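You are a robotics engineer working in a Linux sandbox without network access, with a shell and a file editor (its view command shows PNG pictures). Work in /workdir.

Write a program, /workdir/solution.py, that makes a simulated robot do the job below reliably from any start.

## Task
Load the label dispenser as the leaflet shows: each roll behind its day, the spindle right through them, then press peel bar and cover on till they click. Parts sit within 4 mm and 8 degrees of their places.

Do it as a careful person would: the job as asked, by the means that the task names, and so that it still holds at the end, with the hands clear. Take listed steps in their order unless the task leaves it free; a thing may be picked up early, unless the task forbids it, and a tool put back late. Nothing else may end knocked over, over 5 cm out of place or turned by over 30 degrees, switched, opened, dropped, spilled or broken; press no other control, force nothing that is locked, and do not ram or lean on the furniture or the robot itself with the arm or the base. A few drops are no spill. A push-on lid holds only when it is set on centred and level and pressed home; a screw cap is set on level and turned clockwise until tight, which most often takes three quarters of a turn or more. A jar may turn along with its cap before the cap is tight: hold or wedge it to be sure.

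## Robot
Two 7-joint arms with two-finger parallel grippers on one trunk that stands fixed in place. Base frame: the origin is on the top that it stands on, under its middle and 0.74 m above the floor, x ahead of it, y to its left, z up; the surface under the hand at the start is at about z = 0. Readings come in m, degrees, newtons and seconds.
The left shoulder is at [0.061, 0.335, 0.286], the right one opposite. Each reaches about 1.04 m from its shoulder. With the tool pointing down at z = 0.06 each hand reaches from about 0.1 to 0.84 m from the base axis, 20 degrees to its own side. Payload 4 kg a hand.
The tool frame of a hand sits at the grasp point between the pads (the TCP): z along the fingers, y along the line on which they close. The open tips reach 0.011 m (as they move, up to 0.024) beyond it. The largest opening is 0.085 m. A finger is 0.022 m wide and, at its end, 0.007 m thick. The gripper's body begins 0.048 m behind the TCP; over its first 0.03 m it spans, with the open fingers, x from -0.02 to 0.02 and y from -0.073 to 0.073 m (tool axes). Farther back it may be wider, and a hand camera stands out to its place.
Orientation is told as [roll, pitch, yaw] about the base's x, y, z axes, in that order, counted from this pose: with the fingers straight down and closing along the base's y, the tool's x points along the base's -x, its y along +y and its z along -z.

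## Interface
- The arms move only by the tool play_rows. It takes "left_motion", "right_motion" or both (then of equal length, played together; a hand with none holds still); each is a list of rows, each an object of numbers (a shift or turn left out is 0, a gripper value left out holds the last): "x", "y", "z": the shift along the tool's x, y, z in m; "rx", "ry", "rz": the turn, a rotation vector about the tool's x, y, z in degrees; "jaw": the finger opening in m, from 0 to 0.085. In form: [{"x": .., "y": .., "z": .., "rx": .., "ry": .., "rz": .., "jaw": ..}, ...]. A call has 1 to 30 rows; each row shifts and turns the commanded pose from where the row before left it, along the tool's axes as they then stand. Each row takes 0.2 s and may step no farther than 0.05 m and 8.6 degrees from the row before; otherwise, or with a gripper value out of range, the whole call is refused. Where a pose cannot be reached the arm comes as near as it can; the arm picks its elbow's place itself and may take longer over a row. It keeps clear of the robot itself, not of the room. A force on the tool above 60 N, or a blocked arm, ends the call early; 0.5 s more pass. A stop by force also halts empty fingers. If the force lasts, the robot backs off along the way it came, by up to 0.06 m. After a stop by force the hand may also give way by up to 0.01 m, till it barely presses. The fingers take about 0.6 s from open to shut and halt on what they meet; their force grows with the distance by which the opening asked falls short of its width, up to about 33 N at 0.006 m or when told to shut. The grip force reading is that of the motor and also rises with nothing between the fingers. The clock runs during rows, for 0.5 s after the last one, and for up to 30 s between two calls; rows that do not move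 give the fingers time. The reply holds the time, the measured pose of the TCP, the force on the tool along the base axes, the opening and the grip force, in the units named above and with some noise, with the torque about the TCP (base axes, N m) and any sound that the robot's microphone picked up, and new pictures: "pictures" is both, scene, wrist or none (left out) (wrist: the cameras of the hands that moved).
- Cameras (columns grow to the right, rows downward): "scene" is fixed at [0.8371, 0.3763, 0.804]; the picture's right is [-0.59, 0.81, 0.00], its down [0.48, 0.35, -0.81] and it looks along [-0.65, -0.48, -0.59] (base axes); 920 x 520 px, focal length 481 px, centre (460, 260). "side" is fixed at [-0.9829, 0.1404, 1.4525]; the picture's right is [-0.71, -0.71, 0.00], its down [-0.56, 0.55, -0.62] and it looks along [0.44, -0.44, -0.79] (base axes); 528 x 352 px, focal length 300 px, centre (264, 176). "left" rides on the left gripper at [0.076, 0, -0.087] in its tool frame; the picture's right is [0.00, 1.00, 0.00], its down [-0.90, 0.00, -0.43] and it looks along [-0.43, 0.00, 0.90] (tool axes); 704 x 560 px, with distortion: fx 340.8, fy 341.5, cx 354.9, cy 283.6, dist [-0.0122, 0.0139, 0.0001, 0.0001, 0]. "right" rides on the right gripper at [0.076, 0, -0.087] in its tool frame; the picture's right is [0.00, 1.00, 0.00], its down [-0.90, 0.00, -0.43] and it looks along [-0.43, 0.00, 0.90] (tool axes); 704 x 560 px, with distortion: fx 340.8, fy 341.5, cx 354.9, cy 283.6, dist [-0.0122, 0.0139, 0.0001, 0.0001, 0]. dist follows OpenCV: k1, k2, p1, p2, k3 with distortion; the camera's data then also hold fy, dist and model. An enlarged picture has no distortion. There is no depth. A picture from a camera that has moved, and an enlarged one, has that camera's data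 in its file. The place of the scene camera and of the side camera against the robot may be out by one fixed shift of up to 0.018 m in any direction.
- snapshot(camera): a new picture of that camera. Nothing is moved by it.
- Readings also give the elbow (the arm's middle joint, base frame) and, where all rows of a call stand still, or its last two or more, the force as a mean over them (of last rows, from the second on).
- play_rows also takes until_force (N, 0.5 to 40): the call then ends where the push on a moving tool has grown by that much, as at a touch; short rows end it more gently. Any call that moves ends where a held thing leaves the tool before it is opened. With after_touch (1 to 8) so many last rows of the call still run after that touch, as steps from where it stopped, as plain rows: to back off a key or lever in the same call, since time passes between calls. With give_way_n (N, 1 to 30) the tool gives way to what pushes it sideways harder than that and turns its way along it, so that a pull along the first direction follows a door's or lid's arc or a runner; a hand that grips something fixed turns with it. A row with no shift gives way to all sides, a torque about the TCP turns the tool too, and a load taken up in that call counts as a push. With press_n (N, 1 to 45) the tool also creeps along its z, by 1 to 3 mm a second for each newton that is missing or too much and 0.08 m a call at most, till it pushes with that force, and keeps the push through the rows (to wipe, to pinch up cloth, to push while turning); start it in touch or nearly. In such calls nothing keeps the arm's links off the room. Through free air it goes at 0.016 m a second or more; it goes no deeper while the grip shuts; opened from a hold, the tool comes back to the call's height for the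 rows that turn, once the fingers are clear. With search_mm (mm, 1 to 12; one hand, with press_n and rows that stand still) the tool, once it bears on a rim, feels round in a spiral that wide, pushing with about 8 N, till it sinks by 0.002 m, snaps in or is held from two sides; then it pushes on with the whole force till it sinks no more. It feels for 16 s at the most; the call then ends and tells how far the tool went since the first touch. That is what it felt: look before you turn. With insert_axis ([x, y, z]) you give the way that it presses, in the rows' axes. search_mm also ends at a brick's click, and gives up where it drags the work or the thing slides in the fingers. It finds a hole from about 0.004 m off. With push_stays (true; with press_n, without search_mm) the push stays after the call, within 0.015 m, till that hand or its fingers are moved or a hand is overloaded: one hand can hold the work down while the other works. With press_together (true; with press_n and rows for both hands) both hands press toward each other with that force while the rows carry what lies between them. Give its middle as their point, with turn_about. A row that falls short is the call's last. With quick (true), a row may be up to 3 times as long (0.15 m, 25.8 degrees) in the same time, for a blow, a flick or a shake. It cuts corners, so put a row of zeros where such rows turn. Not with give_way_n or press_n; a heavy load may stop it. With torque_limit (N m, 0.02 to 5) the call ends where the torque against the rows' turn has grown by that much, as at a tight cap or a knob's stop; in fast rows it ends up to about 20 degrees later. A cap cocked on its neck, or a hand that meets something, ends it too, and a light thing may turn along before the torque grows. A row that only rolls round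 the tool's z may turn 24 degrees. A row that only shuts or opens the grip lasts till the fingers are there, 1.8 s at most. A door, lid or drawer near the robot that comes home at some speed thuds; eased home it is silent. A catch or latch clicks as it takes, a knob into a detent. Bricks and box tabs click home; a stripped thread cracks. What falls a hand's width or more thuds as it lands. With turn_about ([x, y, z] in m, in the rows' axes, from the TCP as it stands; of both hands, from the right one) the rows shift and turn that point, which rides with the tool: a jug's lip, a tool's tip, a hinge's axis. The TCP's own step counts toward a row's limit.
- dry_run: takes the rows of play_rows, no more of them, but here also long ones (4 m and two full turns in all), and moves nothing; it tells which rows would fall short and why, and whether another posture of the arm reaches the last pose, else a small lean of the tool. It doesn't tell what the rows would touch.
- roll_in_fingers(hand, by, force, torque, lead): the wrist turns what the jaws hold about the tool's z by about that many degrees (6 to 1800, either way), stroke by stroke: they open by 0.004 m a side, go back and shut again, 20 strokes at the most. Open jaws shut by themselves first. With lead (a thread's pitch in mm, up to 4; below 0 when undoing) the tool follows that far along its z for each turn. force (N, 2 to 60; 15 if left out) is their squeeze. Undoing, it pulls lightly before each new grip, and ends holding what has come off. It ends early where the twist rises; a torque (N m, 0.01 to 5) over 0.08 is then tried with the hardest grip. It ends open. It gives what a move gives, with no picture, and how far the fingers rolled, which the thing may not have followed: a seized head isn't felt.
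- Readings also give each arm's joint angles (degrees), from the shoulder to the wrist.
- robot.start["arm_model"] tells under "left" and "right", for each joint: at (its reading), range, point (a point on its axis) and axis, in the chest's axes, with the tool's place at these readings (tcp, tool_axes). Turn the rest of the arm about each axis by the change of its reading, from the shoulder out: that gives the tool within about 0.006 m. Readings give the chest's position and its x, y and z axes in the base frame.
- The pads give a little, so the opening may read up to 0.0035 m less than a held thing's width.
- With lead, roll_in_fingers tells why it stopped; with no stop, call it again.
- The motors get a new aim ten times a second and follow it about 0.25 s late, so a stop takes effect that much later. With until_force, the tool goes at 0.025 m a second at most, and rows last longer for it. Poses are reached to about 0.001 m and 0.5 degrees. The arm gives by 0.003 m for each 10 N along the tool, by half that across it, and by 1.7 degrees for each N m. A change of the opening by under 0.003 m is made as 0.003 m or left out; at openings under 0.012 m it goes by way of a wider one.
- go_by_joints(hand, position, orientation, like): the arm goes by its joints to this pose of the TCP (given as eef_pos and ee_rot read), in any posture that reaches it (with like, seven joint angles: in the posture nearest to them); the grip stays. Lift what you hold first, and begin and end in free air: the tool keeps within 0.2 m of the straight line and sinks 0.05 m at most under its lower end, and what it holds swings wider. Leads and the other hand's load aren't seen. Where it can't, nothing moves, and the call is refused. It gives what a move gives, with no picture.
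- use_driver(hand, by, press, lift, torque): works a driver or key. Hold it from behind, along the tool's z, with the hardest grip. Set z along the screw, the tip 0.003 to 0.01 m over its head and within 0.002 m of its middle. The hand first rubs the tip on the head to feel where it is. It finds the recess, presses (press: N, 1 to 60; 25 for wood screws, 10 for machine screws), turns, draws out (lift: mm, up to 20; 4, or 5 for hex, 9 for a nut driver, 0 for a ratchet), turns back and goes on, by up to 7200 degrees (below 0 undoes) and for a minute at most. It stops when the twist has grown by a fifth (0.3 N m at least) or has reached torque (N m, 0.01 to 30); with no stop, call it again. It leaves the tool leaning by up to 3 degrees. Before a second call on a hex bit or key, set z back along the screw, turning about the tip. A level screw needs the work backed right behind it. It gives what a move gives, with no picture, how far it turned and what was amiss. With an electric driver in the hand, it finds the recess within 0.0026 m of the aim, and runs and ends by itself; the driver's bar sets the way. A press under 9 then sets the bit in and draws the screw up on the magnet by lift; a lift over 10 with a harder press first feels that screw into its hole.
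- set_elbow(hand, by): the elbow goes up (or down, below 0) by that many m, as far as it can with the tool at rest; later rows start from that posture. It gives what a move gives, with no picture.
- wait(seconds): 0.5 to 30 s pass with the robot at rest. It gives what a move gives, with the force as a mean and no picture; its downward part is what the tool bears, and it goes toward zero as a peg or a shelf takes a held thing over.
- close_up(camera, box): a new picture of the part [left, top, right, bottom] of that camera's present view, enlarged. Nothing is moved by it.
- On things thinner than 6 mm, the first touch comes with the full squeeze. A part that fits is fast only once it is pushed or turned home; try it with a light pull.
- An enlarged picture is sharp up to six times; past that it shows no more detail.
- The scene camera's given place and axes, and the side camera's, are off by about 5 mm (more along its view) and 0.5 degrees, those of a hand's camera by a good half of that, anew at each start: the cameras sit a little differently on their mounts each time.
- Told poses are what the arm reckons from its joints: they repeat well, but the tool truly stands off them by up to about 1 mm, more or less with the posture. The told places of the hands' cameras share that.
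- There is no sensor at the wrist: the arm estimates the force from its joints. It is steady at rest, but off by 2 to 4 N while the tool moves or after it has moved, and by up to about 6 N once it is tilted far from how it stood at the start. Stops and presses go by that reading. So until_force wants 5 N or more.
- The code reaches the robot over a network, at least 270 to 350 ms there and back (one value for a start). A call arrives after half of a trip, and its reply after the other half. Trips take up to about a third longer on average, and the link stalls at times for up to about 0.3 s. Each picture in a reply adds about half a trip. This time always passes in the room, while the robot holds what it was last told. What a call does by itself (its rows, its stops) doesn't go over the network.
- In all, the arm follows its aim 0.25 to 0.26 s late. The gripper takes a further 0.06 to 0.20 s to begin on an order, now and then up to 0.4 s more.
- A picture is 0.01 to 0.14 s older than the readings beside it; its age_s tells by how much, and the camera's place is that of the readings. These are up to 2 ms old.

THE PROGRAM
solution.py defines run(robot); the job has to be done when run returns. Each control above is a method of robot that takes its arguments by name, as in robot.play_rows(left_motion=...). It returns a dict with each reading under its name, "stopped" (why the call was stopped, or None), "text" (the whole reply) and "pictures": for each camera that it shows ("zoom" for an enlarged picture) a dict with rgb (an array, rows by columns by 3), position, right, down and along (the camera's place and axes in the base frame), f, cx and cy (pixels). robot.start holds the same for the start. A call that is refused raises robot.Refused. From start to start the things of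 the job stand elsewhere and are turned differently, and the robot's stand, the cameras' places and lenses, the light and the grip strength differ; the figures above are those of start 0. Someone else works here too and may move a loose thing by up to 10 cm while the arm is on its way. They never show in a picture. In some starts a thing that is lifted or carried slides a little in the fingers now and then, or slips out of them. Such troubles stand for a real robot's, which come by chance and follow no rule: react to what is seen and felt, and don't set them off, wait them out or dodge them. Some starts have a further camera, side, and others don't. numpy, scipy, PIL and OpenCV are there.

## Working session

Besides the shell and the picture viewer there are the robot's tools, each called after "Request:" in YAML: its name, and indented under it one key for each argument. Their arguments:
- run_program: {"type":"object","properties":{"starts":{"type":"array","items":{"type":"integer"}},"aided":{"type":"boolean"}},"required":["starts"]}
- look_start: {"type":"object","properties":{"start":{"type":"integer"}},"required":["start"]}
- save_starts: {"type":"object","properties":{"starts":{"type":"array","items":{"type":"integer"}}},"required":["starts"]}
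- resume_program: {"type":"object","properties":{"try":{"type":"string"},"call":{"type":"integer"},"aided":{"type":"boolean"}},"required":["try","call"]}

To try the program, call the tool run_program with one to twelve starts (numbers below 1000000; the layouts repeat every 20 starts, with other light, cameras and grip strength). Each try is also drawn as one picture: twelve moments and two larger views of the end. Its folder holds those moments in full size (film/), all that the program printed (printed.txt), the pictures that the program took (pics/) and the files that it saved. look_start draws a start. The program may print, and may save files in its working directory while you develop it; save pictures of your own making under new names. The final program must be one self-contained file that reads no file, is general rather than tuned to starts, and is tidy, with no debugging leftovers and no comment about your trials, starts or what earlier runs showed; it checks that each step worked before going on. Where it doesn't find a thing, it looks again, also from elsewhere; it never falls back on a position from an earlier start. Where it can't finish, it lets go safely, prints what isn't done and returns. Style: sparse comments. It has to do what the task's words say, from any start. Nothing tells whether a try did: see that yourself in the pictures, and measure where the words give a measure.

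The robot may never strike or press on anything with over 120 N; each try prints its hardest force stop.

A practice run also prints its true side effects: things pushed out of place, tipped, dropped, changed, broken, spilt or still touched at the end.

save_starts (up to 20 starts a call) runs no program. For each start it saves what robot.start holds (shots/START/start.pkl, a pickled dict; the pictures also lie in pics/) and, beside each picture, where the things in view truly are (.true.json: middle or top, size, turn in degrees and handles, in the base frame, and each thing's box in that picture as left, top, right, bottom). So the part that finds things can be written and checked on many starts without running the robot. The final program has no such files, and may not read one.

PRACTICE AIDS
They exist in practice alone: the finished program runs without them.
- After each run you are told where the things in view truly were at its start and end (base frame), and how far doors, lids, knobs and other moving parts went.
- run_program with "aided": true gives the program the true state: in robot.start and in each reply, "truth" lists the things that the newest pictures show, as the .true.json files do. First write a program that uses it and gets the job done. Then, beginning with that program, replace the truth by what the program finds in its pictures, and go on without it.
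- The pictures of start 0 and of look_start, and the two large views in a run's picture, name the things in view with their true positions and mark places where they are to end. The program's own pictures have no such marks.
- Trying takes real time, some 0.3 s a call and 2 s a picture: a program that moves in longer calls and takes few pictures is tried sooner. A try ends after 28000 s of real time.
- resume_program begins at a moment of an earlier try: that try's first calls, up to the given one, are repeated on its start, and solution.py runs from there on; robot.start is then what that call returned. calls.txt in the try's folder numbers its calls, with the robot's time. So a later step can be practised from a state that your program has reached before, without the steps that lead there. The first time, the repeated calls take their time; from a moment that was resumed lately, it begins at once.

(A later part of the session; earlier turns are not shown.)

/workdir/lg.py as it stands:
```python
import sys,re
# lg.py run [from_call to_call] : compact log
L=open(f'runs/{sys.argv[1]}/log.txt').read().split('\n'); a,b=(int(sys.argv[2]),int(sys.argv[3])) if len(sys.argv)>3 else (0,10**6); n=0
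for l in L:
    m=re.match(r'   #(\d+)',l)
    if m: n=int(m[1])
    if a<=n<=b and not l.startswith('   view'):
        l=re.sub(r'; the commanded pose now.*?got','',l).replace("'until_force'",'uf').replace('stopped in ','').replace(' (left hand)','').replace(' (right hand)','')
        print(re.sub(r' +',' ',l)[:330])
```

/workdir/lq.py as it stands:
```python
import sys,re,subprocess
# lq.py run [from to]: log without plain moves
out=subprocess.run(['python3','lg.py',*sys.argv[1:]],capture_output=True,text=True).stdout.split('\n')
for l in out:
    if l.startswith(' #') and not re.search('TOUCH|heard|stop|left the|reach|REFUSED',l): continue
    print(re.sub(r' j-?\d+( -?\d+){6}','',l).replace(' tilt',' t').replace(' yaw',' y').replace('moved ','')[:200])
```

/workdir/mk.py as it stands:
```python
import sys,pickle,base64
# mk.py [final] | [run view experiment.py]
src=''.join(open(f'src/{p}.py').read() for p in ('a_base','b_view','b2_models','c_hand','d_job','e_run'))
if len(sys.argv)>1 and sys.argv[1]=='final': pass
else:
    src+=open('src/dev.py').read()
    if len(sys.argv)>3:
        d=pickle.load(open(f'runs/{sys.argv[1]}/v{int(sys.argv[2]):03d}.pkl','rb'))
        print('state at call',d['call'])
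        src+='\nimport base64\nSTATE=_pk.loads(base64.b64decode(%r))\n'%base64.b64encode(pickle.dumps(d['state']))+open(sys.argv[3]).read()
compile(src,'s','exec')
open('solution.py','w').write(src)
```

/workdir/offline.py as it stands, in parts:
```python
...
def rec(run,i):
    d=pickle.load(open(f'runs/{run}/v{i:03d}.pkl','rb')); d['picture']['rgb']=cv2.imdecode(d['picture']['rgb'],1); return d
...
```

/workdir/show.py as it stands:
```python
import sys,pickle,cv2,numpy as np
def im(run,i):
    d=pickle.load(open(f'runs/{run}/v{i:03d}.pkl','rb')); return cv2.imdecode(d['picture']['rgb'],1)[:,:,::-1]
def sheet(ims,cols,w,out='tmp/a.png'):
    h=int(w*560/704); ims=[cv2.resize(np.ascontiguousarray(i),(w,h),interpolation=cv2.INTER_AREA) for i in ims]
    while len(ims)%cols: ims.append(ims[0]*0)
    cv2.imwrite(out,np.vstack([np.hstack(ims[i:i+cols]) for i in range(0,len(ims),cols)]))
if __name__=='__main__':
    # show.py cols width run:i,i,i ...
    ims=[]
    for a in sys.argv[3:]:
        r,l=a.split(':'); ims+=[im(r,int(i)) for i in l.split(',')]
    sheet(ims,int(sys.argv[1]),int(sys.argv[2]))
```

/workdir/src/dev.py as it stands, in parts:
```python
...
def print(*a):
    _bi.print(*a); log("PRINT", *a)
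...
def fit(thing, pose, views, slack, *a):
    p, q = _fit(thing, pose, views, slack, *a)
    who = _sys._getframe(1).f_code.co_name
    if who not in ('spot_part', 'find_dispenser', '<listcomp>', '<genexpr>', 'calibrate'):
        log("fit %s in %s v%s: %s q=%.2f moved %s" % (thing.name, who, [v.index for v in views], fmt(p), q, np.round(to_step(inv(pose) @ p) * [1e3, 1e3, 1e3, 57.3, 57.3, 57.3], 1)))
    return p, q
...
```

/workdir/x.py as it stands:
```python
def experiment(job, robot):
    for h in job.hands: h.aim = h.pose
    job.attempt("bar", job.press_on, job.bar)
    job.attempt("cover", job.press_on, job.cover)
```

View /workdir/tmp/a.png

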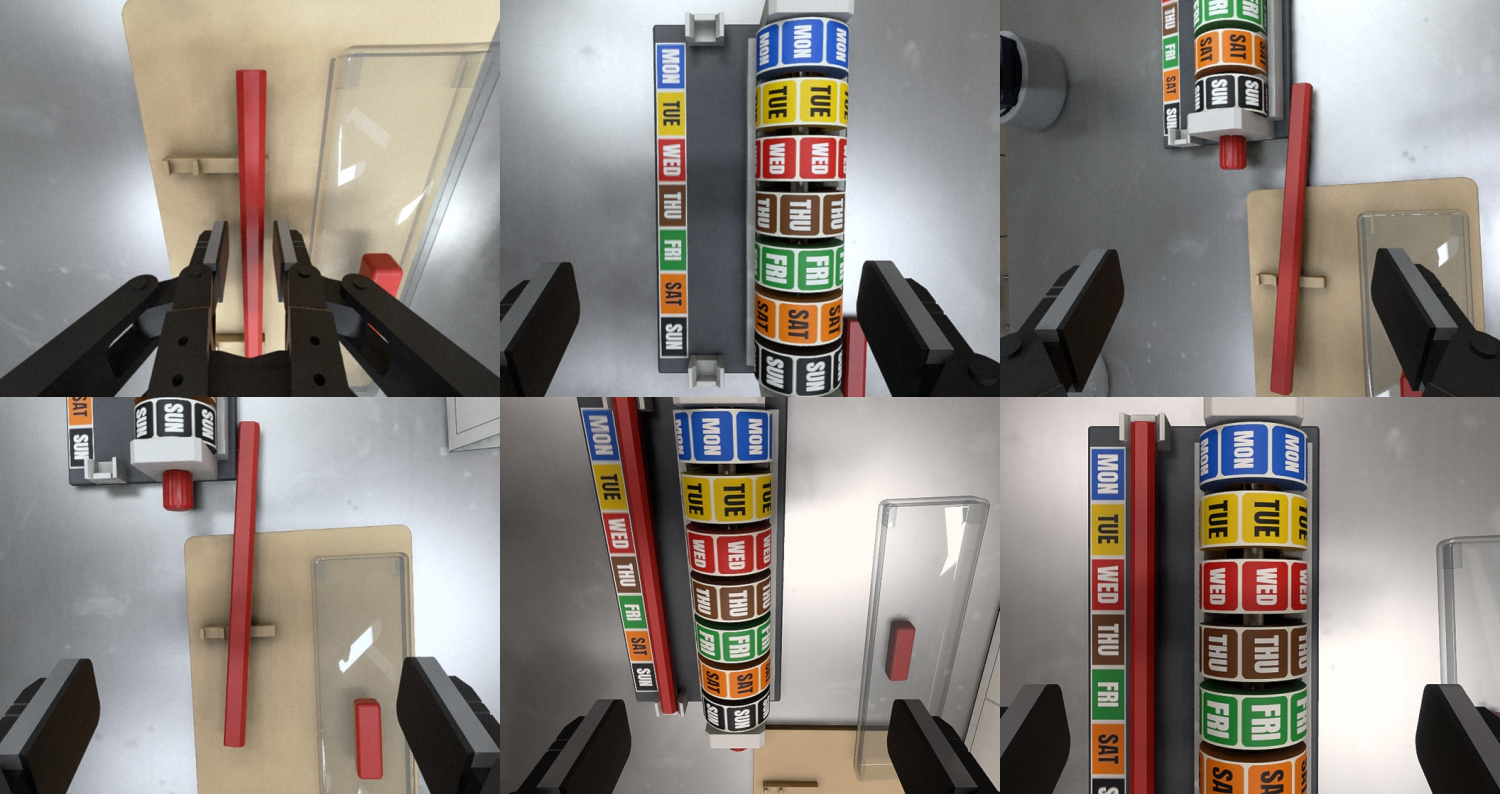

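```bash
cd /workdir && python3 mk.py 020_start9 73 x.py; python3 -c "
from offline import *
print(rec('020_start9',73)['state']['things'])"
```

```text
state at call 265
{'dispenser': {'pose': array([[ 0.00265117,  0.99999649,  0.        ,  0.25578116],
       [-0.99999649,  0.00265117,  0.        ,  0.02991694],
       [ 0.        ,  0.        ,  1.        ,  0.00758362],
       [ 0.        ,  0.        ,  0.        ,  1.        ]]), 'empty': False}, 'Monday roll': {'in_dispenser': True, 'pose': array([[-0.00207511,  0.99999785,  0.        ,  0.28356723],
       [-0.99999785, -0.00207511,  0.        ,  0.11941617],
       [ 0.        ,  0.        ,  1.        ,  0.03525166],
       [ 0.        ,  0.        ,  0.        ,  1.        ]]), 'done': np.True_}, 'Tuesday roll': {'pose': array([[-0.00219254,  0.9999976 ,  0.        ,  0.28369973],
       [-0.9999976 , -0.00219254,  0.        ,  0.08947771],
       [ 0.        ,  0.        ,  1.        ,  0.03513293],
       [ 0.        ,  0.        ,  0.        ,  1.        ]]), 'in_dispenser': True, 'done': np.True_}, 'Wednesday roll': {'pose': array([[-0.00274004,  0.99999625,  0.        ,  0.28359511],
       [-0.99999625, -0.00274004,  0.        ,  0.05936311],
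       [ 0.        ,  0.        ,  1.        ,  0.03521324],
       [ 0.        ,  0.        ,  0.        ,  1.        ]]), 'in_dispenser': True, 'done': np.True_}, 'Thursday roll': {'pose': array([[-0.00244225,  0.99999702,  0.        ,  0.28371302],
       [-0.99999702, -0.00244225,  0.        ,  0.0293252 ],
       [ 0.        ,  0.        ,  1.        ,  0.03512138],
       [ 0.        ,  0.        ,  0.        ,  1.        ]]), 'in_dispenser': True, 'done': np.True_}, 'Friday roll': {'pose': array([[-2.38619841e-03,  9.99997153e-01,  0.00000000e+00,
         2.83419018e-01],
       [-9.99997153e-01, -2.38619841e-03,  0.00000000e+00,
        -3.52883443e-04],
       [ 0.00000000e+00,  0.00000000e+00,  1.00000000e+00,
         3.50025392e-02],
       [ 0.00000000e+00,  0.00000000e+00,  0.00000000e+00,
         1.00000000e+00]]), 'in_dispenser': True, 'done': np.True_}, 'Saturday roll': {'pose': array([[-0.00248081,  0.99999692,  0.        ,  0.28352853],
       [-0.99999692, -0.00248081,  0.        , -0.03068044],
       [ 0.        ,  0.        ,  1.        ,  0.03507751],
       [ 0.        ,  0.        ,  0.        ,  1.        ]]), 'in_dispenser': True, 'done': np.True_}, 'Sunday roll': {'pose': array([[-0.0021051 ,  0.99999778,  0.        ,  0.28348947],
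       [-0.99999778, -0.0021051 ,  0.        , -0.06056969],
       [ 0.        ,  0.        ,  1.        ,  0.03495679],
       [ 0.        ,  0.        ,  0.        ,  1.        ]]), 'in_dispenser': True, 'done': np.True_}, 'spindle': {'in_dispenser': True, 'pose': array([[-2.66660520e-03, -9.99996445e-01,  8.61912565e-07,
         2.82552504e-01],
       [ 9.99996392e-01, -2.66660534e-03, -3.24161802e-04,
        -9.93991705e-02],
       [ 3.24162948e-04, -2.50209145e-09,  9.99999947e-01,
         3.47359039e-02],
       [ 0.00000000e+00,  0.00000000e+00,  0.00000000e+00,
         1.00000000e+00]]), 'done': True}, 'peel bar': {'pose': array([[ 0.02776938,  0.99960759, -0.00367738,  0.28874059],
       [-0.9995781 ,  0.02779952,  0.00841479, -0.13271839],
       [ 0.00851372,  0.00344215,  0.99995783,  0.02000747],
       [ 0.        ,  0.        ,  0.        ,  1.        ]]), 'in_dispenser': np.False_}, 'cover': {'pose': array([[ 3.90328965e-02,  9.99237925e-01, -5.64585172e-05,
         4.06599333e-01],
       [-9.99236925e-01,  3.90329373e-02,  1.41365043e-03,
        -2.63101650e-01],
       [ 1.41477686e-03,  1.23656428e-06,  9.99998999e-01,
         2.86093956e-02],
       [ 0.00000000e+00,  0.00000000e+00,  0.00000000e+00,
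         1.00000000e+00]])}}
```

Request:
resume_program:
  try: "020_start9"
  call: 265
  aided: true

```text
start 9: the program ran to its end; ended at 591 s after 62 calls; force stops 0; side effects: none; picture: runs/026_start9/film.png
truly, at the start (base frame, m): label dispenser middle [0.262, 0.038, 0.032], turned -102.0 degrees; monday label roll middle [0.237, 0.305, 0.034], turned 7.0 degrees; tuesday label roll middle [0.332, 0.231, 0.034], turned 7.0 degrees; wednesday label roll middle [0.313, 0.398, 0.034], turned 7.0 degrees; thursday label roll middle [0.244, 0.249, 0.034], turned 7.0 degrees; friday label roll middle [0.319, 0.342, 0.034], turned 7.0 degrees; saturday label roll middle [0.231, 0.36, 0.034], turned 7.0 degrees; sunday label roll middle [0.326, 0.287, 0.034], turned 7.0 degrees; roll spindle middle [0.304, -0.269, 0.021], turned -178.0 degrees; peel bar middle [0.338, -0.265, 0.023], turned -88.0 degrees; dispenser cover middle [0.405, -0.263, 0.025], turned -88.0 degrees; label dispenser leaflet middle [0.546, 0.143, 0.133], turned -86.0 degrees; parts rest middle [0.363, -0.264, 0.01], turned -88.0 degrees; roll board middle [0.28, 0.31, 0.007], turned -83.0 degrees
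truly, at the end (base frame, m): label dispenser middle [0.256, 0.029, 0.032], turned -90.0 degrees; monday label roll middle [0.283, 0.119, 0.035], turned 0.0 degrees; tuesday label roll middle [0.283, 0.089, 0.035], turned 1.0 degrees; wednesday label roll middle [0.283, 0.059, 0.035], turned 180.0 degrees; thursday label roll middle [0.283, 0.029, 0.035], turned 0.0 degrees; friday label roll middle [0.283, -0.001, 0.035], turned 180.0 degrees; saturday label roll middle [0.282, -0.031, 0.035], turned 0.0 degrees; sunday label roll middle [0.282, -0.061, 0.035], turned 180.0 degrees; roll spindle middle [0.283, 0.016, 0.034], turned 180.0 degrees; peel bar middle [0.227, 0.029, 0.023], turned -90.0 degrees; dispenser cover middle [0.283, 0.029, 0.065], turned -90.0 degrees; label dispenser leaflet middle [0.546, 0.143, 0.133], turned -86.0 degrees; roll board middle [0.286, 0.31, 0.007], turned -83.0 degrees; parts rest middle [0.363, -0.264, 0.01], turned -88.0 degrees
```

```bash
cd /workdir && python3 lg.py 026_start9 | cut -c1-220 | sed 's/ j-\?[0-9]*\( -\?[0-9]*\)\{6\}//' | head -90
```

```text
 #3 t=494 r [ 365.7 -160.9 167.8] [-30.3, 21.6, -102.4] F[2.9, 0.3, -0.8] w84.7 
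fit peel bar in inspect v[1]: [ 288.7 -132.7 20. ] yaw -88.41 tilt 0.49 q=0.00 moved [0. 0. 0. 0. 0. 0.]
 #5 t=498 r [251.7 -44.5 193.5] [-7.8, 12.5, -92.4] F[2.5, -1.5, -0.3] w84.7 
fit peel bar in fit_in_depth v[1, 2]: [225.5 -50.1 21. ] yaw -89.40 tilt 0.18 q=0.38 moved [-2. -4.2 -5.3 0. -0.2 0.2]
fit peel bar in fit_in_depth v[1, 2]: [237. -58. 35.2] yaw -89.47 tilt -0.18 q=0.31 moved [-0. -7.1 -9.3 0. 0.2 0.1]
fit peel bar in fit_in_depth v[1, 2]: [236.9 -56. 35.2] yaw -89.51 tilt -0.22 q=0.32 moved [-0. -2.4 -3.3 -0. 0.2 0.1]
fit peel bar in fit_in_depth v[1, 2]: [236.9 -54. 35.2] yaw -89.50 tilt -0.31 q=0.32 moved [0. 2.4 2.8 0. 0.3 0.1]
fit peel bar in fit_in_depth v[1, 2]: [225.4 -47. 21. ] yaw -89.41 tilt 0.18 q=0.38 moved [-3.1 0.5 0.8 0. -0.2 0.2]
fit peel bar in fit_in_depth v[1, 2]: [225.4 -46.6 21. ] yaw -89.43 tilt 0.16 q=0.38 moved [-1.5 5.3 6.8 0. -0.2 0.1]
fit peel bar in fit_in_depth v[1, 2]: [212.5 -43.9 5.3] yaw -89.44 tilt 0.06 q=0.28 moved [-2.3 -2.9 -2.7 0. -0.1 0.1]
fit peel bar in fit_in_depth v[1, 2]: [228. -51.4 24.1] yaw -96.52 tilt -8.81 q=0.23 moved [ 0.2 -1.8 -2.2 0. -5.3 4.4]
fit peel bar in fit_in_depth v[1, 2]: [227.2 -51.4 23.1] yaw -95.02 tilt -6.91 q=0.24 moved [ 0.2 -2.6 -3.2 -0. -2.6 2. ]
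fit peel bar in fit_in_depth v[1, 2]: [227.2 -51.5 23.1] yaw -94.71 tilt -6.50 q=0.25 moved [-0.1 -2.6 -3.2 0. 1.7 -1.4]
fit peel bar in fit_in_depth v[1, 2]: [225.5 -51.7 21. ] yaw -89.38 tilt 0.24 q=0.39 moved [-1.1 -4.2 -5.2 0. 4.4 -3.5]
fit peel bar in fit_in_depth v[1, 2]: [225.4 -51.8 20.9] yaw -89.39 tilt 0.24 q=0.37 moved [-1.7 -4.2 -5.1 0. 9. -7.3]
fit peel bar in fit_in_depth v[1, 2]: [225.6 -59.6 21.1] yaw -82.49 tilt 8.44 q=0.20 moved [ 5.1 -5.6 -6.6 0. 5.5 -4.2]
fit peel bar in fit_in_depth v[1, 2]: [225.2 -22.1 21. ] yaw -89.33 tilt 0.29 q=0.46 moved [-2.9 -4.3 -5.4 0. -0.3 0.2]
fit peel bar in fit_in_depth v[1, 2]: [225.4 -33.4 21. ] yaw -89.32 tilt 0.24 q=0.44 moved [-0.7 -4.2 -5.3 0. -0.2 0.2]
fit peel bar in fit_in_depth v[1, 2]: [225.5 -34.5 21.2] yaw -89.25 tilt 0.33 q=0.44 moved [-8.6 -4.1 -5.1 0. -0.3 0.3]
fit peel bar in fit_in_depth v[1, 2]: [225.6 -57.7 21.1] yaw -89.34 tilt 0.25 q=0.38 moved [-3.3 -4.2 -5.2 0. -0.2 0.2]
fit peel bar in fit_in_depth v[1, 2]: [225.7 -67.8 21.1] yaw -89.34 tilt 0.24 q=0.36 moved [-2.3 -4.2 -5.2 0. -0.2 0.2]
fit peel bar in fit_in_depth v[1, 2]: [225.9 -78.4 21.2] yaw -89.28 tilt 0.31 q=0.35 moved [-0.7 -4.1 -5.1 0. -0.3 0.3]
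fit peel bar in fit_in_depth v[1, 2]: [237. -58. 35.2] yaw -89.47 tilt -0.18 q=0.31 moved [-0. -7.1 -9.3 0. 0.2 0.1]
fit peel bar in fit_in_depth v[1, 2]: [236.9 -56. 35.2] yaw -89.51 tilt -0.22 q=0.32 moved [-0. -2.4 -3.3 -0. 0.2 0.1]
fit peel bar in fit_in_depth v[1, 2]: [236.9 -54. 35.2] yaw -89.50 tilt -0.31 q=0.32 moved [0. 2.4 2.8 0. 0.3 0.1]
fit peel bar in fit_in_depth v[1, 2]: [225.4 -47. 21. ] yaw -89.41 tilt 0.18 q=0.38 moved [-3.1 0.5 0.8 0. -0.2 0.2]
fit peel bar in fit_in_depth v[1, 2]: [225.4 -46.6 21. ] yaw -89.43 tilt 0.16 q=0.38 moved [-1.5 5.3 6.8 0. -0.2 0.1]
fit peel bar in fit_in_depth v[1, 2]: [212.5 -43.9 5.3] yaw -89.44 tilt 0.06 q=0.28 moved [-2.3 -2.9 -2.7 0. -0.1 0.1]
fit peel bar in fit_in_depth v[1, 2]: [228. -51.4 24.1] yaw -96.52 tilt -8.81 q=0.23 moved [ 0.2 -1.8 -2.2 0. -5.3 4.4]
fit peel bar in fit_in_depth v[1, 2]: [227.2 -51.4 23.1] yaw -95.02 tilt -6.91 q=0.24 moved [ 0.2 -2.6 -3.2 -0. -2.6 2. ]
fit peel bar in fit_in_depth v[1, 2]: [227.2 -51.5 23.1] yaw -94.71 tilt -6.50 q=0.25 moved [-0.1 -2.6 -3.2 0. 1.7 -1.4]
fit peel bar in fit_in_depth v[1, 2]: [225.5 -51.7 21. ] yaw -89.38 tilt 0.24 q=0.39 moved [-1.1 -4.2 -5.2 0. 4.4 -3.5]
fit peel bar in fit_in_depth v[1, 2]: [225.4 -51.8 20.9] yaw -89.39 tilt 0.24 q=0.37 moved [-1.7 -4.2 -5.1 0. 9. -7.3]
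fit peel bar in fit_in_depth v[1, 2]: [225.6 -59.6 21.1] yaw -82.49 tilt 8.44 q=0.20 moved [ 5.1 -5.6 -6.6 0. 5.5 -4.2]
fit peel bar in fit_in_depth v[1, 2]: [225.2 -22.1 21. ] yaw -89.33 tilt 0.29 q=0.46 moved [-2.9 -4.3 -5.4 0. -0.3 0.2]
fit peel bar in fit_in_depth v[1, 2]: [225.4 -33.4 21. ] yaw -89.32 tilt 0.24 q=0.44 moved [-0.7 -4.2 -5.3 0. -0.2 0.2]
fit peel bar in fit_in_depth v[1, 2]: [225.5 -34.5 21.2] yaw -89.25 tilt 0.33 q=0.44 moved [-8.6 -4.1 -5.1 0. -0.3 0.3]
fit peel bar in fit_in_depth v[1, 2]: [225.6 -57.7 21.1] yaw -89.34 tilt 0.25 q=0.38 moved [-3.3 -4.2 -5.2 0. -0.2 0.2]
fit peel bar in fit_in_depth v[1, 2]: [225.7 -67.8 21.1] yaw -89.34 tilt 0.24 q=0.36 moved [-2.3 -4.2 -5.2 0. -0.2 0.2]
fit peel bar in fit_in_depth v[1, 2]: [225.9 -78.4 21.2] yaw -89.28 tilt 0.31 q=0.35 moved [-0.7 -4.1 -5.1 0. -0.3 0.3]
fit peel bar in inspect v[1, 2]: [225.2 -22.1 21. ] yaw -89.33 tilt 0.29 rolled 0 q=0.46
fit peel bar in fit_in_depth v[1, 2]: [224.2 -52.5 19.5] yaw -89.45 tilt 0.10 q=0.35 moved [ 0.4 -5.5 -6.8 0. -0.1 0.1]
fit peel bar in fit_in_depth v[1, 2]: [238. -58. 36.5] yaw -89.48 tilt -0.23 q=0.30 moved [-0. -6.2 -8. 0. 0.2 0.1]
fit peel bar in fit_in_depth v[1, 2]: [237.9 -56. 36.5] yaw -89.51 tilt -0.26 q=0.31 moved [-0. -1.4 -2. -0. 0.3 0.1]
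fit peel bar in fit_in_depth v[1, 2]: [226.7 -52.4 22.6] yaw -95.80 tilt -7.80 q=0.23 moved [-1.6 -7.8 -9.7 0. 7.8 -6.2]
fit peel bar in fit_in_depth v[1, 2]: [224.2 -51.5 19.5] yaw -89.46 tilt 0.17 q=0.36 moved [ 1.4 -0.7 -0.7 0. -0.2 0.1]
fit peel bar in fit_in_depth v[1, 2]: [224.2 -47.5 19.5] yaw -89.46 tilt 0.10 q=0.36 moved [-0.5 4. 5.3 0. -0.1 0.1]
fit peel bar in fit_in_depth v[1, 2]: [211.5 -46.6 4.4] yaw -89.42 tilt 0.25 q=0.28 moved [ 0.5 -3.8 -3.6 0. -0.2 0.1]
fit peel bar in fit_in_depth v[1, 2]: [227.6 -51.2 23.7] yaw -97.49 tilt -10.02 q=0.22 moved [ 0.2 -2.3 -2.6 0. -4.1 3.4]
fit peel bar in fit_in_depth v[1, 2]: [226.9 -51.2 22.9] yaw -95.83 tilt -7.94 q=0.24 moved [ 0.1 -2.9 -3.4 -0. -1.6 1.2]
fit peel bar in fit_in_depth v[1, 2]: [226.8 -51.3 22.7] yaw -95.72 tilt -7.72 q=0.23 moved [-0.2 -3. -3.6 -0. 2.9 -2.4]
fit peel bar in fit_in_depth v[1, 2]: [224.3 -54.9 19.6] yaw -89.42 tilt 0.24 q=0.36 moved [ 1.9 -5.7 -6.9 0. 4.4 -3.6]
fit peel bar in fit_in_depth v[1, 2]: [227.1 -52.4 23.1] yaw -87.62 tilt 2.38 q=0.28 moved [-0.5 -2.7 -3.2 0. 6.9 -5.6]
fit peel bar in fit_in_depth v[1, 2]: [226.8 -58.7 22.6] yaw -81.25 tilt 9.90 q=0.20 moved [ 4.9 -4.3 -5. -0. 4. -3. ]
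fit peel bar in fit_in_depth v[1, 2]: [224. -27. 19.5] yaw -89.45 tilt 0.08 q=0.40 moved [ 1.9 -5.6 -6.9 -0. -0.1 0.1]
fit peel bar in fit_in_depth v[1, 2]: [224.1 -33.1 19.5] yaw -89.42 tilt 0.13 q=0.39 moved [-1. -5.5 -6.8 0. -0.1 0.1]
fit peel bar in fit_in_depth v[1, 2]: [224.1 -42. 19.5] yaw -89.43 tilt 0.13 q=0.38 moved [-1.1 -5.5 -6.8 0. -0.1 0.1]
fit peel bar in fit_in_depth v[1, 2]: [224.3 -62.6 19.6] yaw -89.45 tilt 0.13 q=0.34 moved [ 1.5 -5.5 -6.7 0. -0.1 0.1]
fit peel bar in fit_in_depth v[1, 2]: [224.4 -69.9 19.7] yaw -89.44 tilt 0.19 q=0.33 moved [-0.2 -5.5 -6.6 0. -0.2 0.1]
fit peel bar in fit_in_depth v[1, 2]: [224.5 -77.2 19.6] yaw -89.44 tilt 0.08 q=0.31 moved [-1.9 -5.4 -6.7 0. -0.1 0.1]
fit peel bar in fit_in_depth v[1, 2]: [238. -58. 36.5] yaw -89.48 tilt -0.23 q=0.30 moved [-0. -6.2 -8. 0. 0.2 0.1]
fit peel bar in fit_in_depth v[1, 2]: [237.9 -56. 36.5] yaw -89.51 tilt -0.26 q=0.31 moved [-0. -1.4 -2. -0. 0.3 0.1]
fit peel bar in fit_in_depth v[1, 2]: [226.7 -52.4 22.6] yaw -95.80 tilt -7.80 q=0.23 moved [-1.6 -7.8 -9.7 0. 7.8 -6.2]
fit peel bar in fit_in_depth v[1, 2]: [224.2 -51.5 19.5] yaw -89.46 tilt 0.17 q=0.36 moved [ 1.4 -0.7 -0.7 0. -0.2 0.1]
fit peel bar in fit_in_depth v[1, 2]: [224.2 -47.5 19.5] yaw -89.46 tilt 0.10 q=0.36 moved [-0.5 4. 5.3 0. -0.1 0.1]
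fit peel bar in fit_in_depth v[1, 2]: [211.5 -46.6 4.4] yaw -89.42 tilt 0.25 q=0.28 moved [ 0.5 -3.8 -3.6 0. -0.2 0.1]
fit peel bar in fit_in_depth v[1, 2]: [227.6 -51.2 23.7] yaw -97.49 tilt -10.02 q=0.22 moved [ 0.2 -2.3 -2.6 0. -4.1 3.4]
fit peel bar in fit_in_depth v[1, 2]: [226.9 -51.2 22.9] yaw -95.83 tilt -7.94 q=0.24 moved [ 0.1 -2.9 -3.4 -0. -1.6 1.2]
fit peel bar in fit_in_depth v[1, 2]: [226.8 -51.3 22.7] yaw -95.72 tilt -7.72 q=0.23 moved [-0.2 -3. -3.6 -0. 2.9 -2.4]
fit peel bar in fit_in_depth v[1, 2]: [224.3 -54.9 19.6] yaw -89.42 tilt 0.24 q=0.36 moved [ 1.9 -5.7 -6.9 0. 4.4 -3.6]
fit peel bar in fit_in_depth v[1, 2]: [227.1 -52.4 23.1] yaw -87.62 tilt 2.38 q=0.28 moved [-0.5 -2.7 -3.2 0. 6.9 -5.6]
fit peel bar in fit_in_depth v[1, 2]: [226.8 -58.7 22.6] yaw -81.25 tilt 9.90 q=0.20 moved [ 4.9 -4.3 -5. -0. 4. -3. ]
fit peel bar in fit_in_depth v[1, 2]: [224. -27. 19.5] yaw -89.45 tilt 0.08 q=0.40 moved [ 1.9 -5.6 -6.9 -0. -0.1 0.1]
fit peel bar in fit_in_depth v[1, 2]: [224.1 -33.1 19.5] yaw -89.42 tilt 0.13 q=0.39 moved [-1. -5.5 -6.8 0. -0.1 0.1]
fit peel bar in fit_in_depth v[1, 2]: [224.1 -42. 19.5] yaw -89.43 tilt 0.13 q=0.38 moved [-1.1 -5.5 -6.8 0. -0.1 0.1]
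fit peel bar in fit_in_depth v[1, 2]: [224.3 -62.6 19.6] yaw -89.45 tilt 0.13 q=0.34 moved [ 1.5 -5.5 -6.7 0. -0.1 0.1]
fit peel bar in fit_in_depth v[1, 2]: [224.4 -69.9 19.7] yaw -89.44 tilt 0.19 q=0.33 moved [-0.2 -5.5 -6.6 0. -0.2 0.1]
fit peel bar in fit_in_depth v[1, 2]: [224.5 -77.2 19.6] yaw -89.44 tilt 0.08 q=0.31 moved [-1.9 -5.4 -6.7 0. -0.1 0.1]
fit peel bar in inspect v[1, 2]: [224. -27. 19.5] yaw -89.45 tilt 0.08 rolled 90 q=0.40
 #7 t=504 r [315. -74.5 260.1] [-6.4, 4.8, -91.1] F[3.2, -0.9, -0.8] w84.7 
 #9 t=507 r [299.8 -83.3 155.9] [-30.2, 22.1, -102.5] F[2.2, -1.6, 0.2] w84.7 
fit peel bar in inspect v[4]: [228.5 -54.3 24.7] yaw -89.39 tilt 0.10 q=0.44 moved [ 0.1 6.6 16.8 0. 0.5 -0. ]
 #11 t=510 r [244.3 -11.1 195.5] [-5.3, 15.1, -91.7] F[2.9, -0.3, 0.5] w84.7 
fit peel bar in fit_in_depth v[4, 5]: [226. -11.2 21. ] yaw -89.51 tilt -0.07 q=0.66 moved [-0.4 -3.3 -6. -0. 0.1 -0. ]
fit peel bar in fit_in_depth v[4, 5]: [237.1 -14.9 41. ] yaw -89.53 tilt -0.73 q=0.32 moved [-0. -0.3 -0.8 -0. 0.7 -0. ]
fit peel bar in fit_in_depth v[4, 5]: [229.6 -12.9 27.6] yaw -93.39 tilt -7.26 q=0.36 moved [-0.8 -4. -7.3 0. 7.3 -3.9]
fit peel bar in fit_in_depth v[4, 5]: [226. -8.8 21. ] yaw -89.52 tilt -0.18 q=0.68 moved [-3.6 -3.8 -6.9 -0. 0.2 -0. ]
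fit peel bar in fit_in_depth v[4, 5]: [226. -8.3 21.1] yaw -89.50 tilt -0.08 q=0.68 moved [-1.6 3.8 7. 0. 0.1 0. ]
fit peel bar in fit_in_depth v[4, 5]: [221.2 1.5 13.2] yaw -84.83 tilt 7.77 q=0.30 moved [-10.1 2.9 6. 0. -7.8 4.7]
fit peel bar in fit_in_depth v[4, 5]: [213.2 -5.2 -0.5] yaw -89.44 tilt -0.02 q=0.38 moved [-2.3 -1.4 -0.7 0. 0. 0.1]
```

View /workdir/runs/026_start9/film.png

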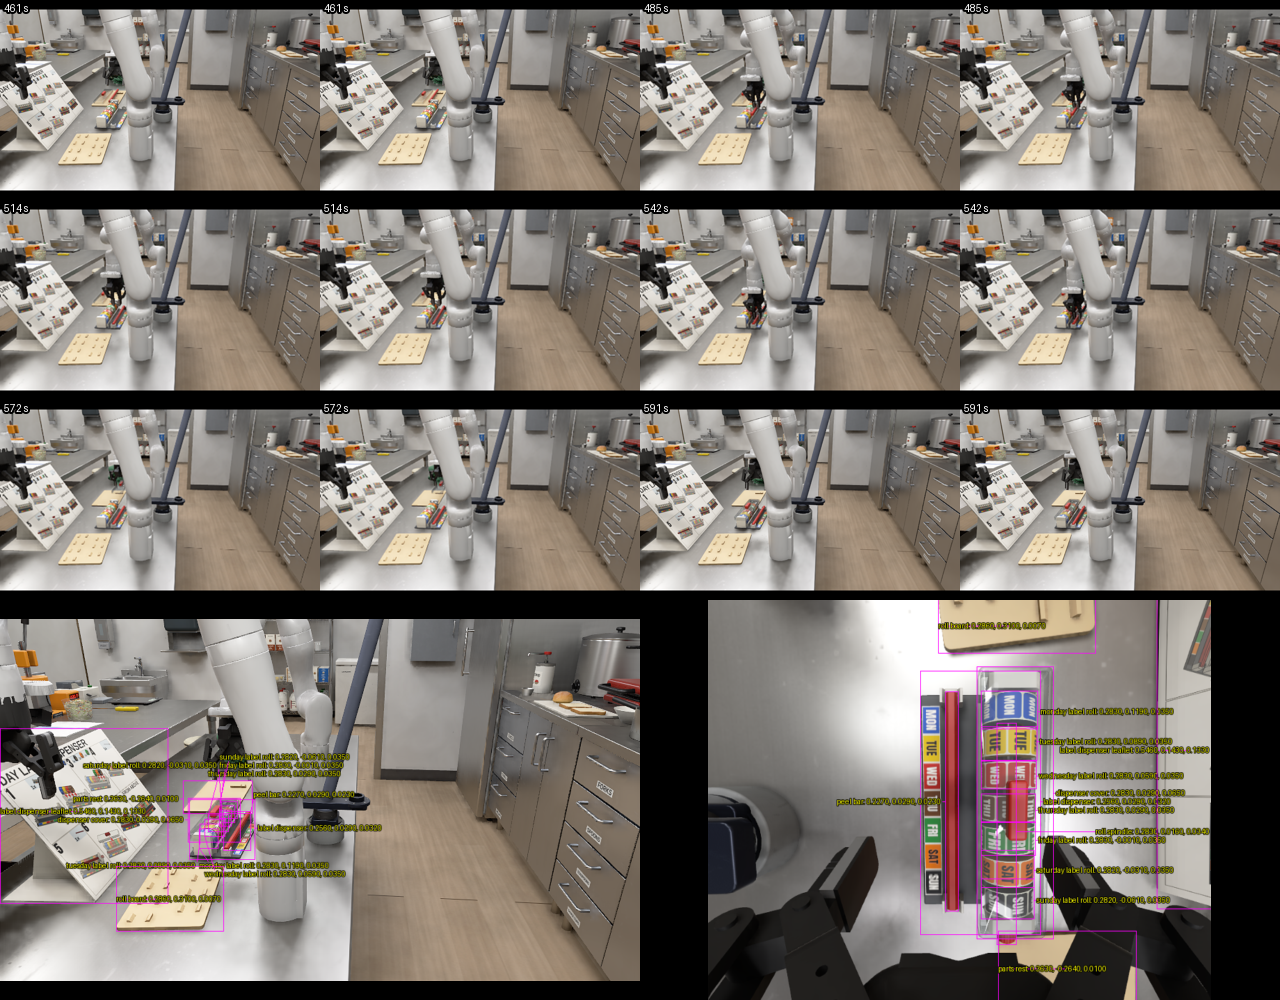

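```bash
cd /workdir && sed -i "s/'<genexpr>', 'calibrate')/'<genexpr>', 'calibrate', 'fit_in_depth', 'search')/" src/dev.py && sed -i "s/if a<=n<=b and not l.startswith('   view'):/if a<=n<=b and not l.startswith('   view') and 'in fit_in_depth' not in l:/" lg.py && python3 lq.py 026_start9 | cut -c1-220; sed -n 250,270p runs/020_start9/calls.txt | cut -c1-200; python3 lg.py 020_start9 250 266 | cut -c1-250
```

```text
fit peel bar in inspect v[1]: [ 288.7 -132.7 20. ] y -88.41 t 0.49 q=0.00 [0. 0. 0. 0. 0. 0.]
fit peel bar in inspect v[1, 2]: [225.2 -22.1 21. ] y -89.33 t 0.29 rolled 0 q=0.46
fit peel bar in inspect v[1, 2]: [224. -27. 19.5] y -89.45 t 0.08 rolled 90 q=0.40
fit peel bar in inspect v[4]: [228.5 -54.3 24.7] y -89.39 t 0.10 q=0.44 [ 0.1 6.6 16.8 0. 0.5 -0. ]
fit peel bar in inspect v[4, 5]: [225.7 29.5 21.1] y -89.53 t -0.13 rolled 0 q=0.94
fit peel bar in grasp v[6]: [225.8 31.7 23.8] y -89.46 t -0.01 q=0.93 [-2.2 0.1 2.7 -0. 0. 0.1]
fit peel bar in grasp v[7]: [225.8 32. 23.5] y -89.50 t -0.02 q=0.94 [-0.3 0.1 -0.3 0. 0. -0. ]
fit peel bar in check_hold v[8]: [226.2 28. 52.6] y -90.08 t -0.20 slid [ 2. 0.3 0.5 -0. 0. -0.1]
fit dispenser in check_dispenser v[8]: [255.5 31.4 7.7] y -89.80 t 0.00 q=0.70 [-1.5 -0.3 0.1 0. 0. 0.1]
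 #29 t=537 r [225.7 63. 41.6] [0.2, -0.5, -90.1] {uf: 8} F[3.5, -1.5, -0.2] w11.9 row 3: TOUCH
 #30 t=540 r [226. 62.4 40. ] [0.1, -0.3, -90.2] {uf: 30} F[2.8, -2.2, 0.8] w11.9 heard: snap | row 11: TOUCH
fit dispenser in see_dispenser v[9]: [256.3 30.5 7.7] y -89.70 t 0.00 q=0.91 [ 0.9 0.8 -0.3 0. 0. 0.1]
fit peel bar in sits v[9]: [226.5 29.5 22.3] y -89.96 t -1.24 q=0.97 [ 0.9 -0.3 -0.4 -0. 1.2 -0.3]
fit cover in inspect v[10]: [ 405.6 -260.9 35.2] y -87.60 t 0.31 q=1.00 [-2.3 -0.9 6.6 -0. -0.2 0.2]
fit cover in inspect v[10, 11]: [ 405.6 -262. 33.1] y -87.55 t 1.84 rolled 0 q=1.00
fit cover in grasp v[12]: [ 405.1 -261. 35.5] y -87.63 t 0.01 q=1.00 [-1. -0.4 2.4 0. -0. -0.1]
fit cover in grasp v[13]: [ 405.2 -260.8 35.4] y -87.58 t 0.03 q=1.00 [-0.2 0. -0.1 -0. -0. 0.1]
fit cover in check_hold v[14]: [282.8 31.9 99.8] y -89.30 t -0.20 slid [ 0.4 0.2 -4. 0. -0. 0.3]
fit dispenser in check_dispenser v[14]: [255.8 31.2 7.7] y -89.56 t 0.00 q=0.71 [-0.6 -0.5 0. 0. 0. 0.1]
 #56 t=584 r [282.1 30.9 75. ] [0.2, 0.5, -90.1] {uf: 30} F[1.1, 1.3, -0.9] w62.6 heard: snap | row 12: TOUCH
fit dispenser in see_dispenser v[15]: [256.1 30.7 8. ] y -89.70 t 0.00 q=0.93 [ 0.4 0.3 0. 0. 0. -0.1]
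fit cover in sits v[15]: [282. 31.2 75.4] y -89.96 t 0.01 q=0.93 [-0.3 -0.3 -0.2 0. -0. -0.3]
cpu 9 s


250 464.6 s close_up
251 467.0 s play_rows
252 467.3 s close_up
253 470.0 s play_rows
254 472.2 s play_rows
255 472.5 s close_up
256 475.1 s play_rows
257 475.4 s snapshot
258 477.0 s play_rows
259 478.7 s play_rows
260 480.3 s play_rows
261 482.4 s play_rows
262 483.5 s play_rows
263 484.9 s play_rows
264 487.1 s play_rows
265 487.4 s close_up
266 490.4 s play_rows
267 490.7 s close_up
268 493.1 s play_rows
269 493.4 s close_up
270 495.8 s play_rows
 #251 t=467 r [ 337. -293.1 188.2] [0.2, 25.3, -89.9] F[2.7, 0.1, -0.9] w85.1 j-25 11 -6 126 -28 54 127 
fit peel bar in inspect v[69, 70]: [ 338.4 -264.9 20. ] yaw -87.64 tilt -0.04 q=0.94 moved [ 0.9 -0.6 -1. -0. 1.1 -0.6]
 #253 t=470 r [ 336.7 -234.5 117.1] [0.1, -0.1, -88.0] F[1.8, 1.2, -1.2] w24.8 j22 16 3 130 -1 33 75 
 #254 t=472 r [ 336.7 -234.8 81.9] [0.1, -0.1, -88.0] {uf: 7} F[1.5, 1.0, -0.4] w24.8 j21 22 3 132 -2 25 75 
fit peel bar in grasp v[71]: [ 338.2 -263.5 21.5] yaw -87.62 tilt 0.08 q=1.00 moved [-1.4 -0.2 1.5 0. -0.1 0. ]
 #256 t=475 r [ 336.2 -233.7 43.1] [0.1, -0.1, -88.0] {uf: 7} F[3.9, 1.4, -0.3] w24.8 j20 28 1 134 -2 16 75 
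fit peel bar in grasp v[72]: [ 338.3 -263.4 21.4] yaw -87.61 tilt 0.09 q=1.00 moved [-0.1 0.1 -0.1 -0. -0. 0. ]
 #258 t=477 r [ 336.4 -233.6 43.5] [0.1, -0.1, -88.0] F[3.9, 1.5, -0.1] w11.9 j20 28 1 134 -2 16 75 
 #259 t=479 r [ 336.6 -233.6 55.9] [0.2, -0.1, -88.0] F[2.5, -1.4, 0.3] w11.9 j20 26 2 134 -2 19 75 
 #260 t=480 r [ 336.1 -233.5 100.1] [0.2, -0.1, -88.0] F[1.5, 0.4, -1.2] w11.9 j21 19 2 131 -1 29 74 
 #261 t=482 r [ 288. -102.8 98.7] [0.3, -0.5, -88.8] F[2.2, -0.5, -0.4] w0.0 j48 21 3 126 -1 31 47 row 8: the held thing left the tool
PRINT peel bar: it slipped out of the fingers
 #262 t=484 r [ 287.8 -102.5 98.6] [0.2, -0.5, -88.8] F[2.3, -0.6, 0.2] w0.0 j48 22 3 126 -1 31 47 
 #263 t=485 r [ 288.3 -102.8 140.6] [0.3, -0.5, -88.7] F[2.7, -0.1, 0.6] w0.0 j48 16 3 123 0 40 47 
 #264 t=487 r [235.5 14.3 166.8] [-0.1, 20.3, -89.9] F[0.9, 0.1, -1.5] w85.1 j44 13 -9 126 -22 25 55 
fit dispenser in see_dispenser v[73]: [256.1 30.3 7.9] yaw -89.72 tilt 0.00 q=0.89 moved [-0.4 0.4 -0.1 0. 0. 0.1]
 #266 t=490 r [ 366.2 -161.2 168.3] [-30.2, 21.3, -102.6] F[3.1, -0.4, -1.8] w85.1 j3 31 -1 104 -27 71 93 
fit peel bar in inspect v[74]: [ 288.7 -132.7 20. ] yaw -88.41 tilt 0.49 q=0.00 moved [0. 0. 0. 0. 0. 0.]
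```

```bash
cd /workdir && ls runs/026_start9/film; head -5 runs/026_start9/calls.txt; wc -l runs/026_start9/calls.txt; python3 show.py 3 500 026_start9:1,3,4; ls runs
```

```text
00_461s.png
01_461s.png
02_485s.png
03_485s.png
04_514s.png
05_514s.png
06_542s.png
07_542s.png
08_572s.png
09_572s.png
10_591s.png
11_591s.png
1 1.0 s play_rows
2 4.8 s go_by_joints
3 5.8 s play_rows
4 8.5 s go_by_joints
5 11.5 s play_rows
327 runs/026_start9/calls.txt
002_start0
003_start0
004_start0
005_start1
006_start1
006_start11
006_start13
006_start16
006_start2
006_start7
007_start1
008_start1
009_start1
010_start1
011_start1
012_start0
013_start0
014_start0
015_start0
016_start0
017_start0
018_start3
018_start4
019_start3
020_start0
020_start1
020_start10
020_start11
020_start2
020_start5
020_start6
020_start7
020_start8
020_start9
021_start9
022_start9
023_start9
024_start9
025_start12
025_start13
025_start14
025_start15
025_start16
025_start17
025_start18
025_start19
026_start9
```

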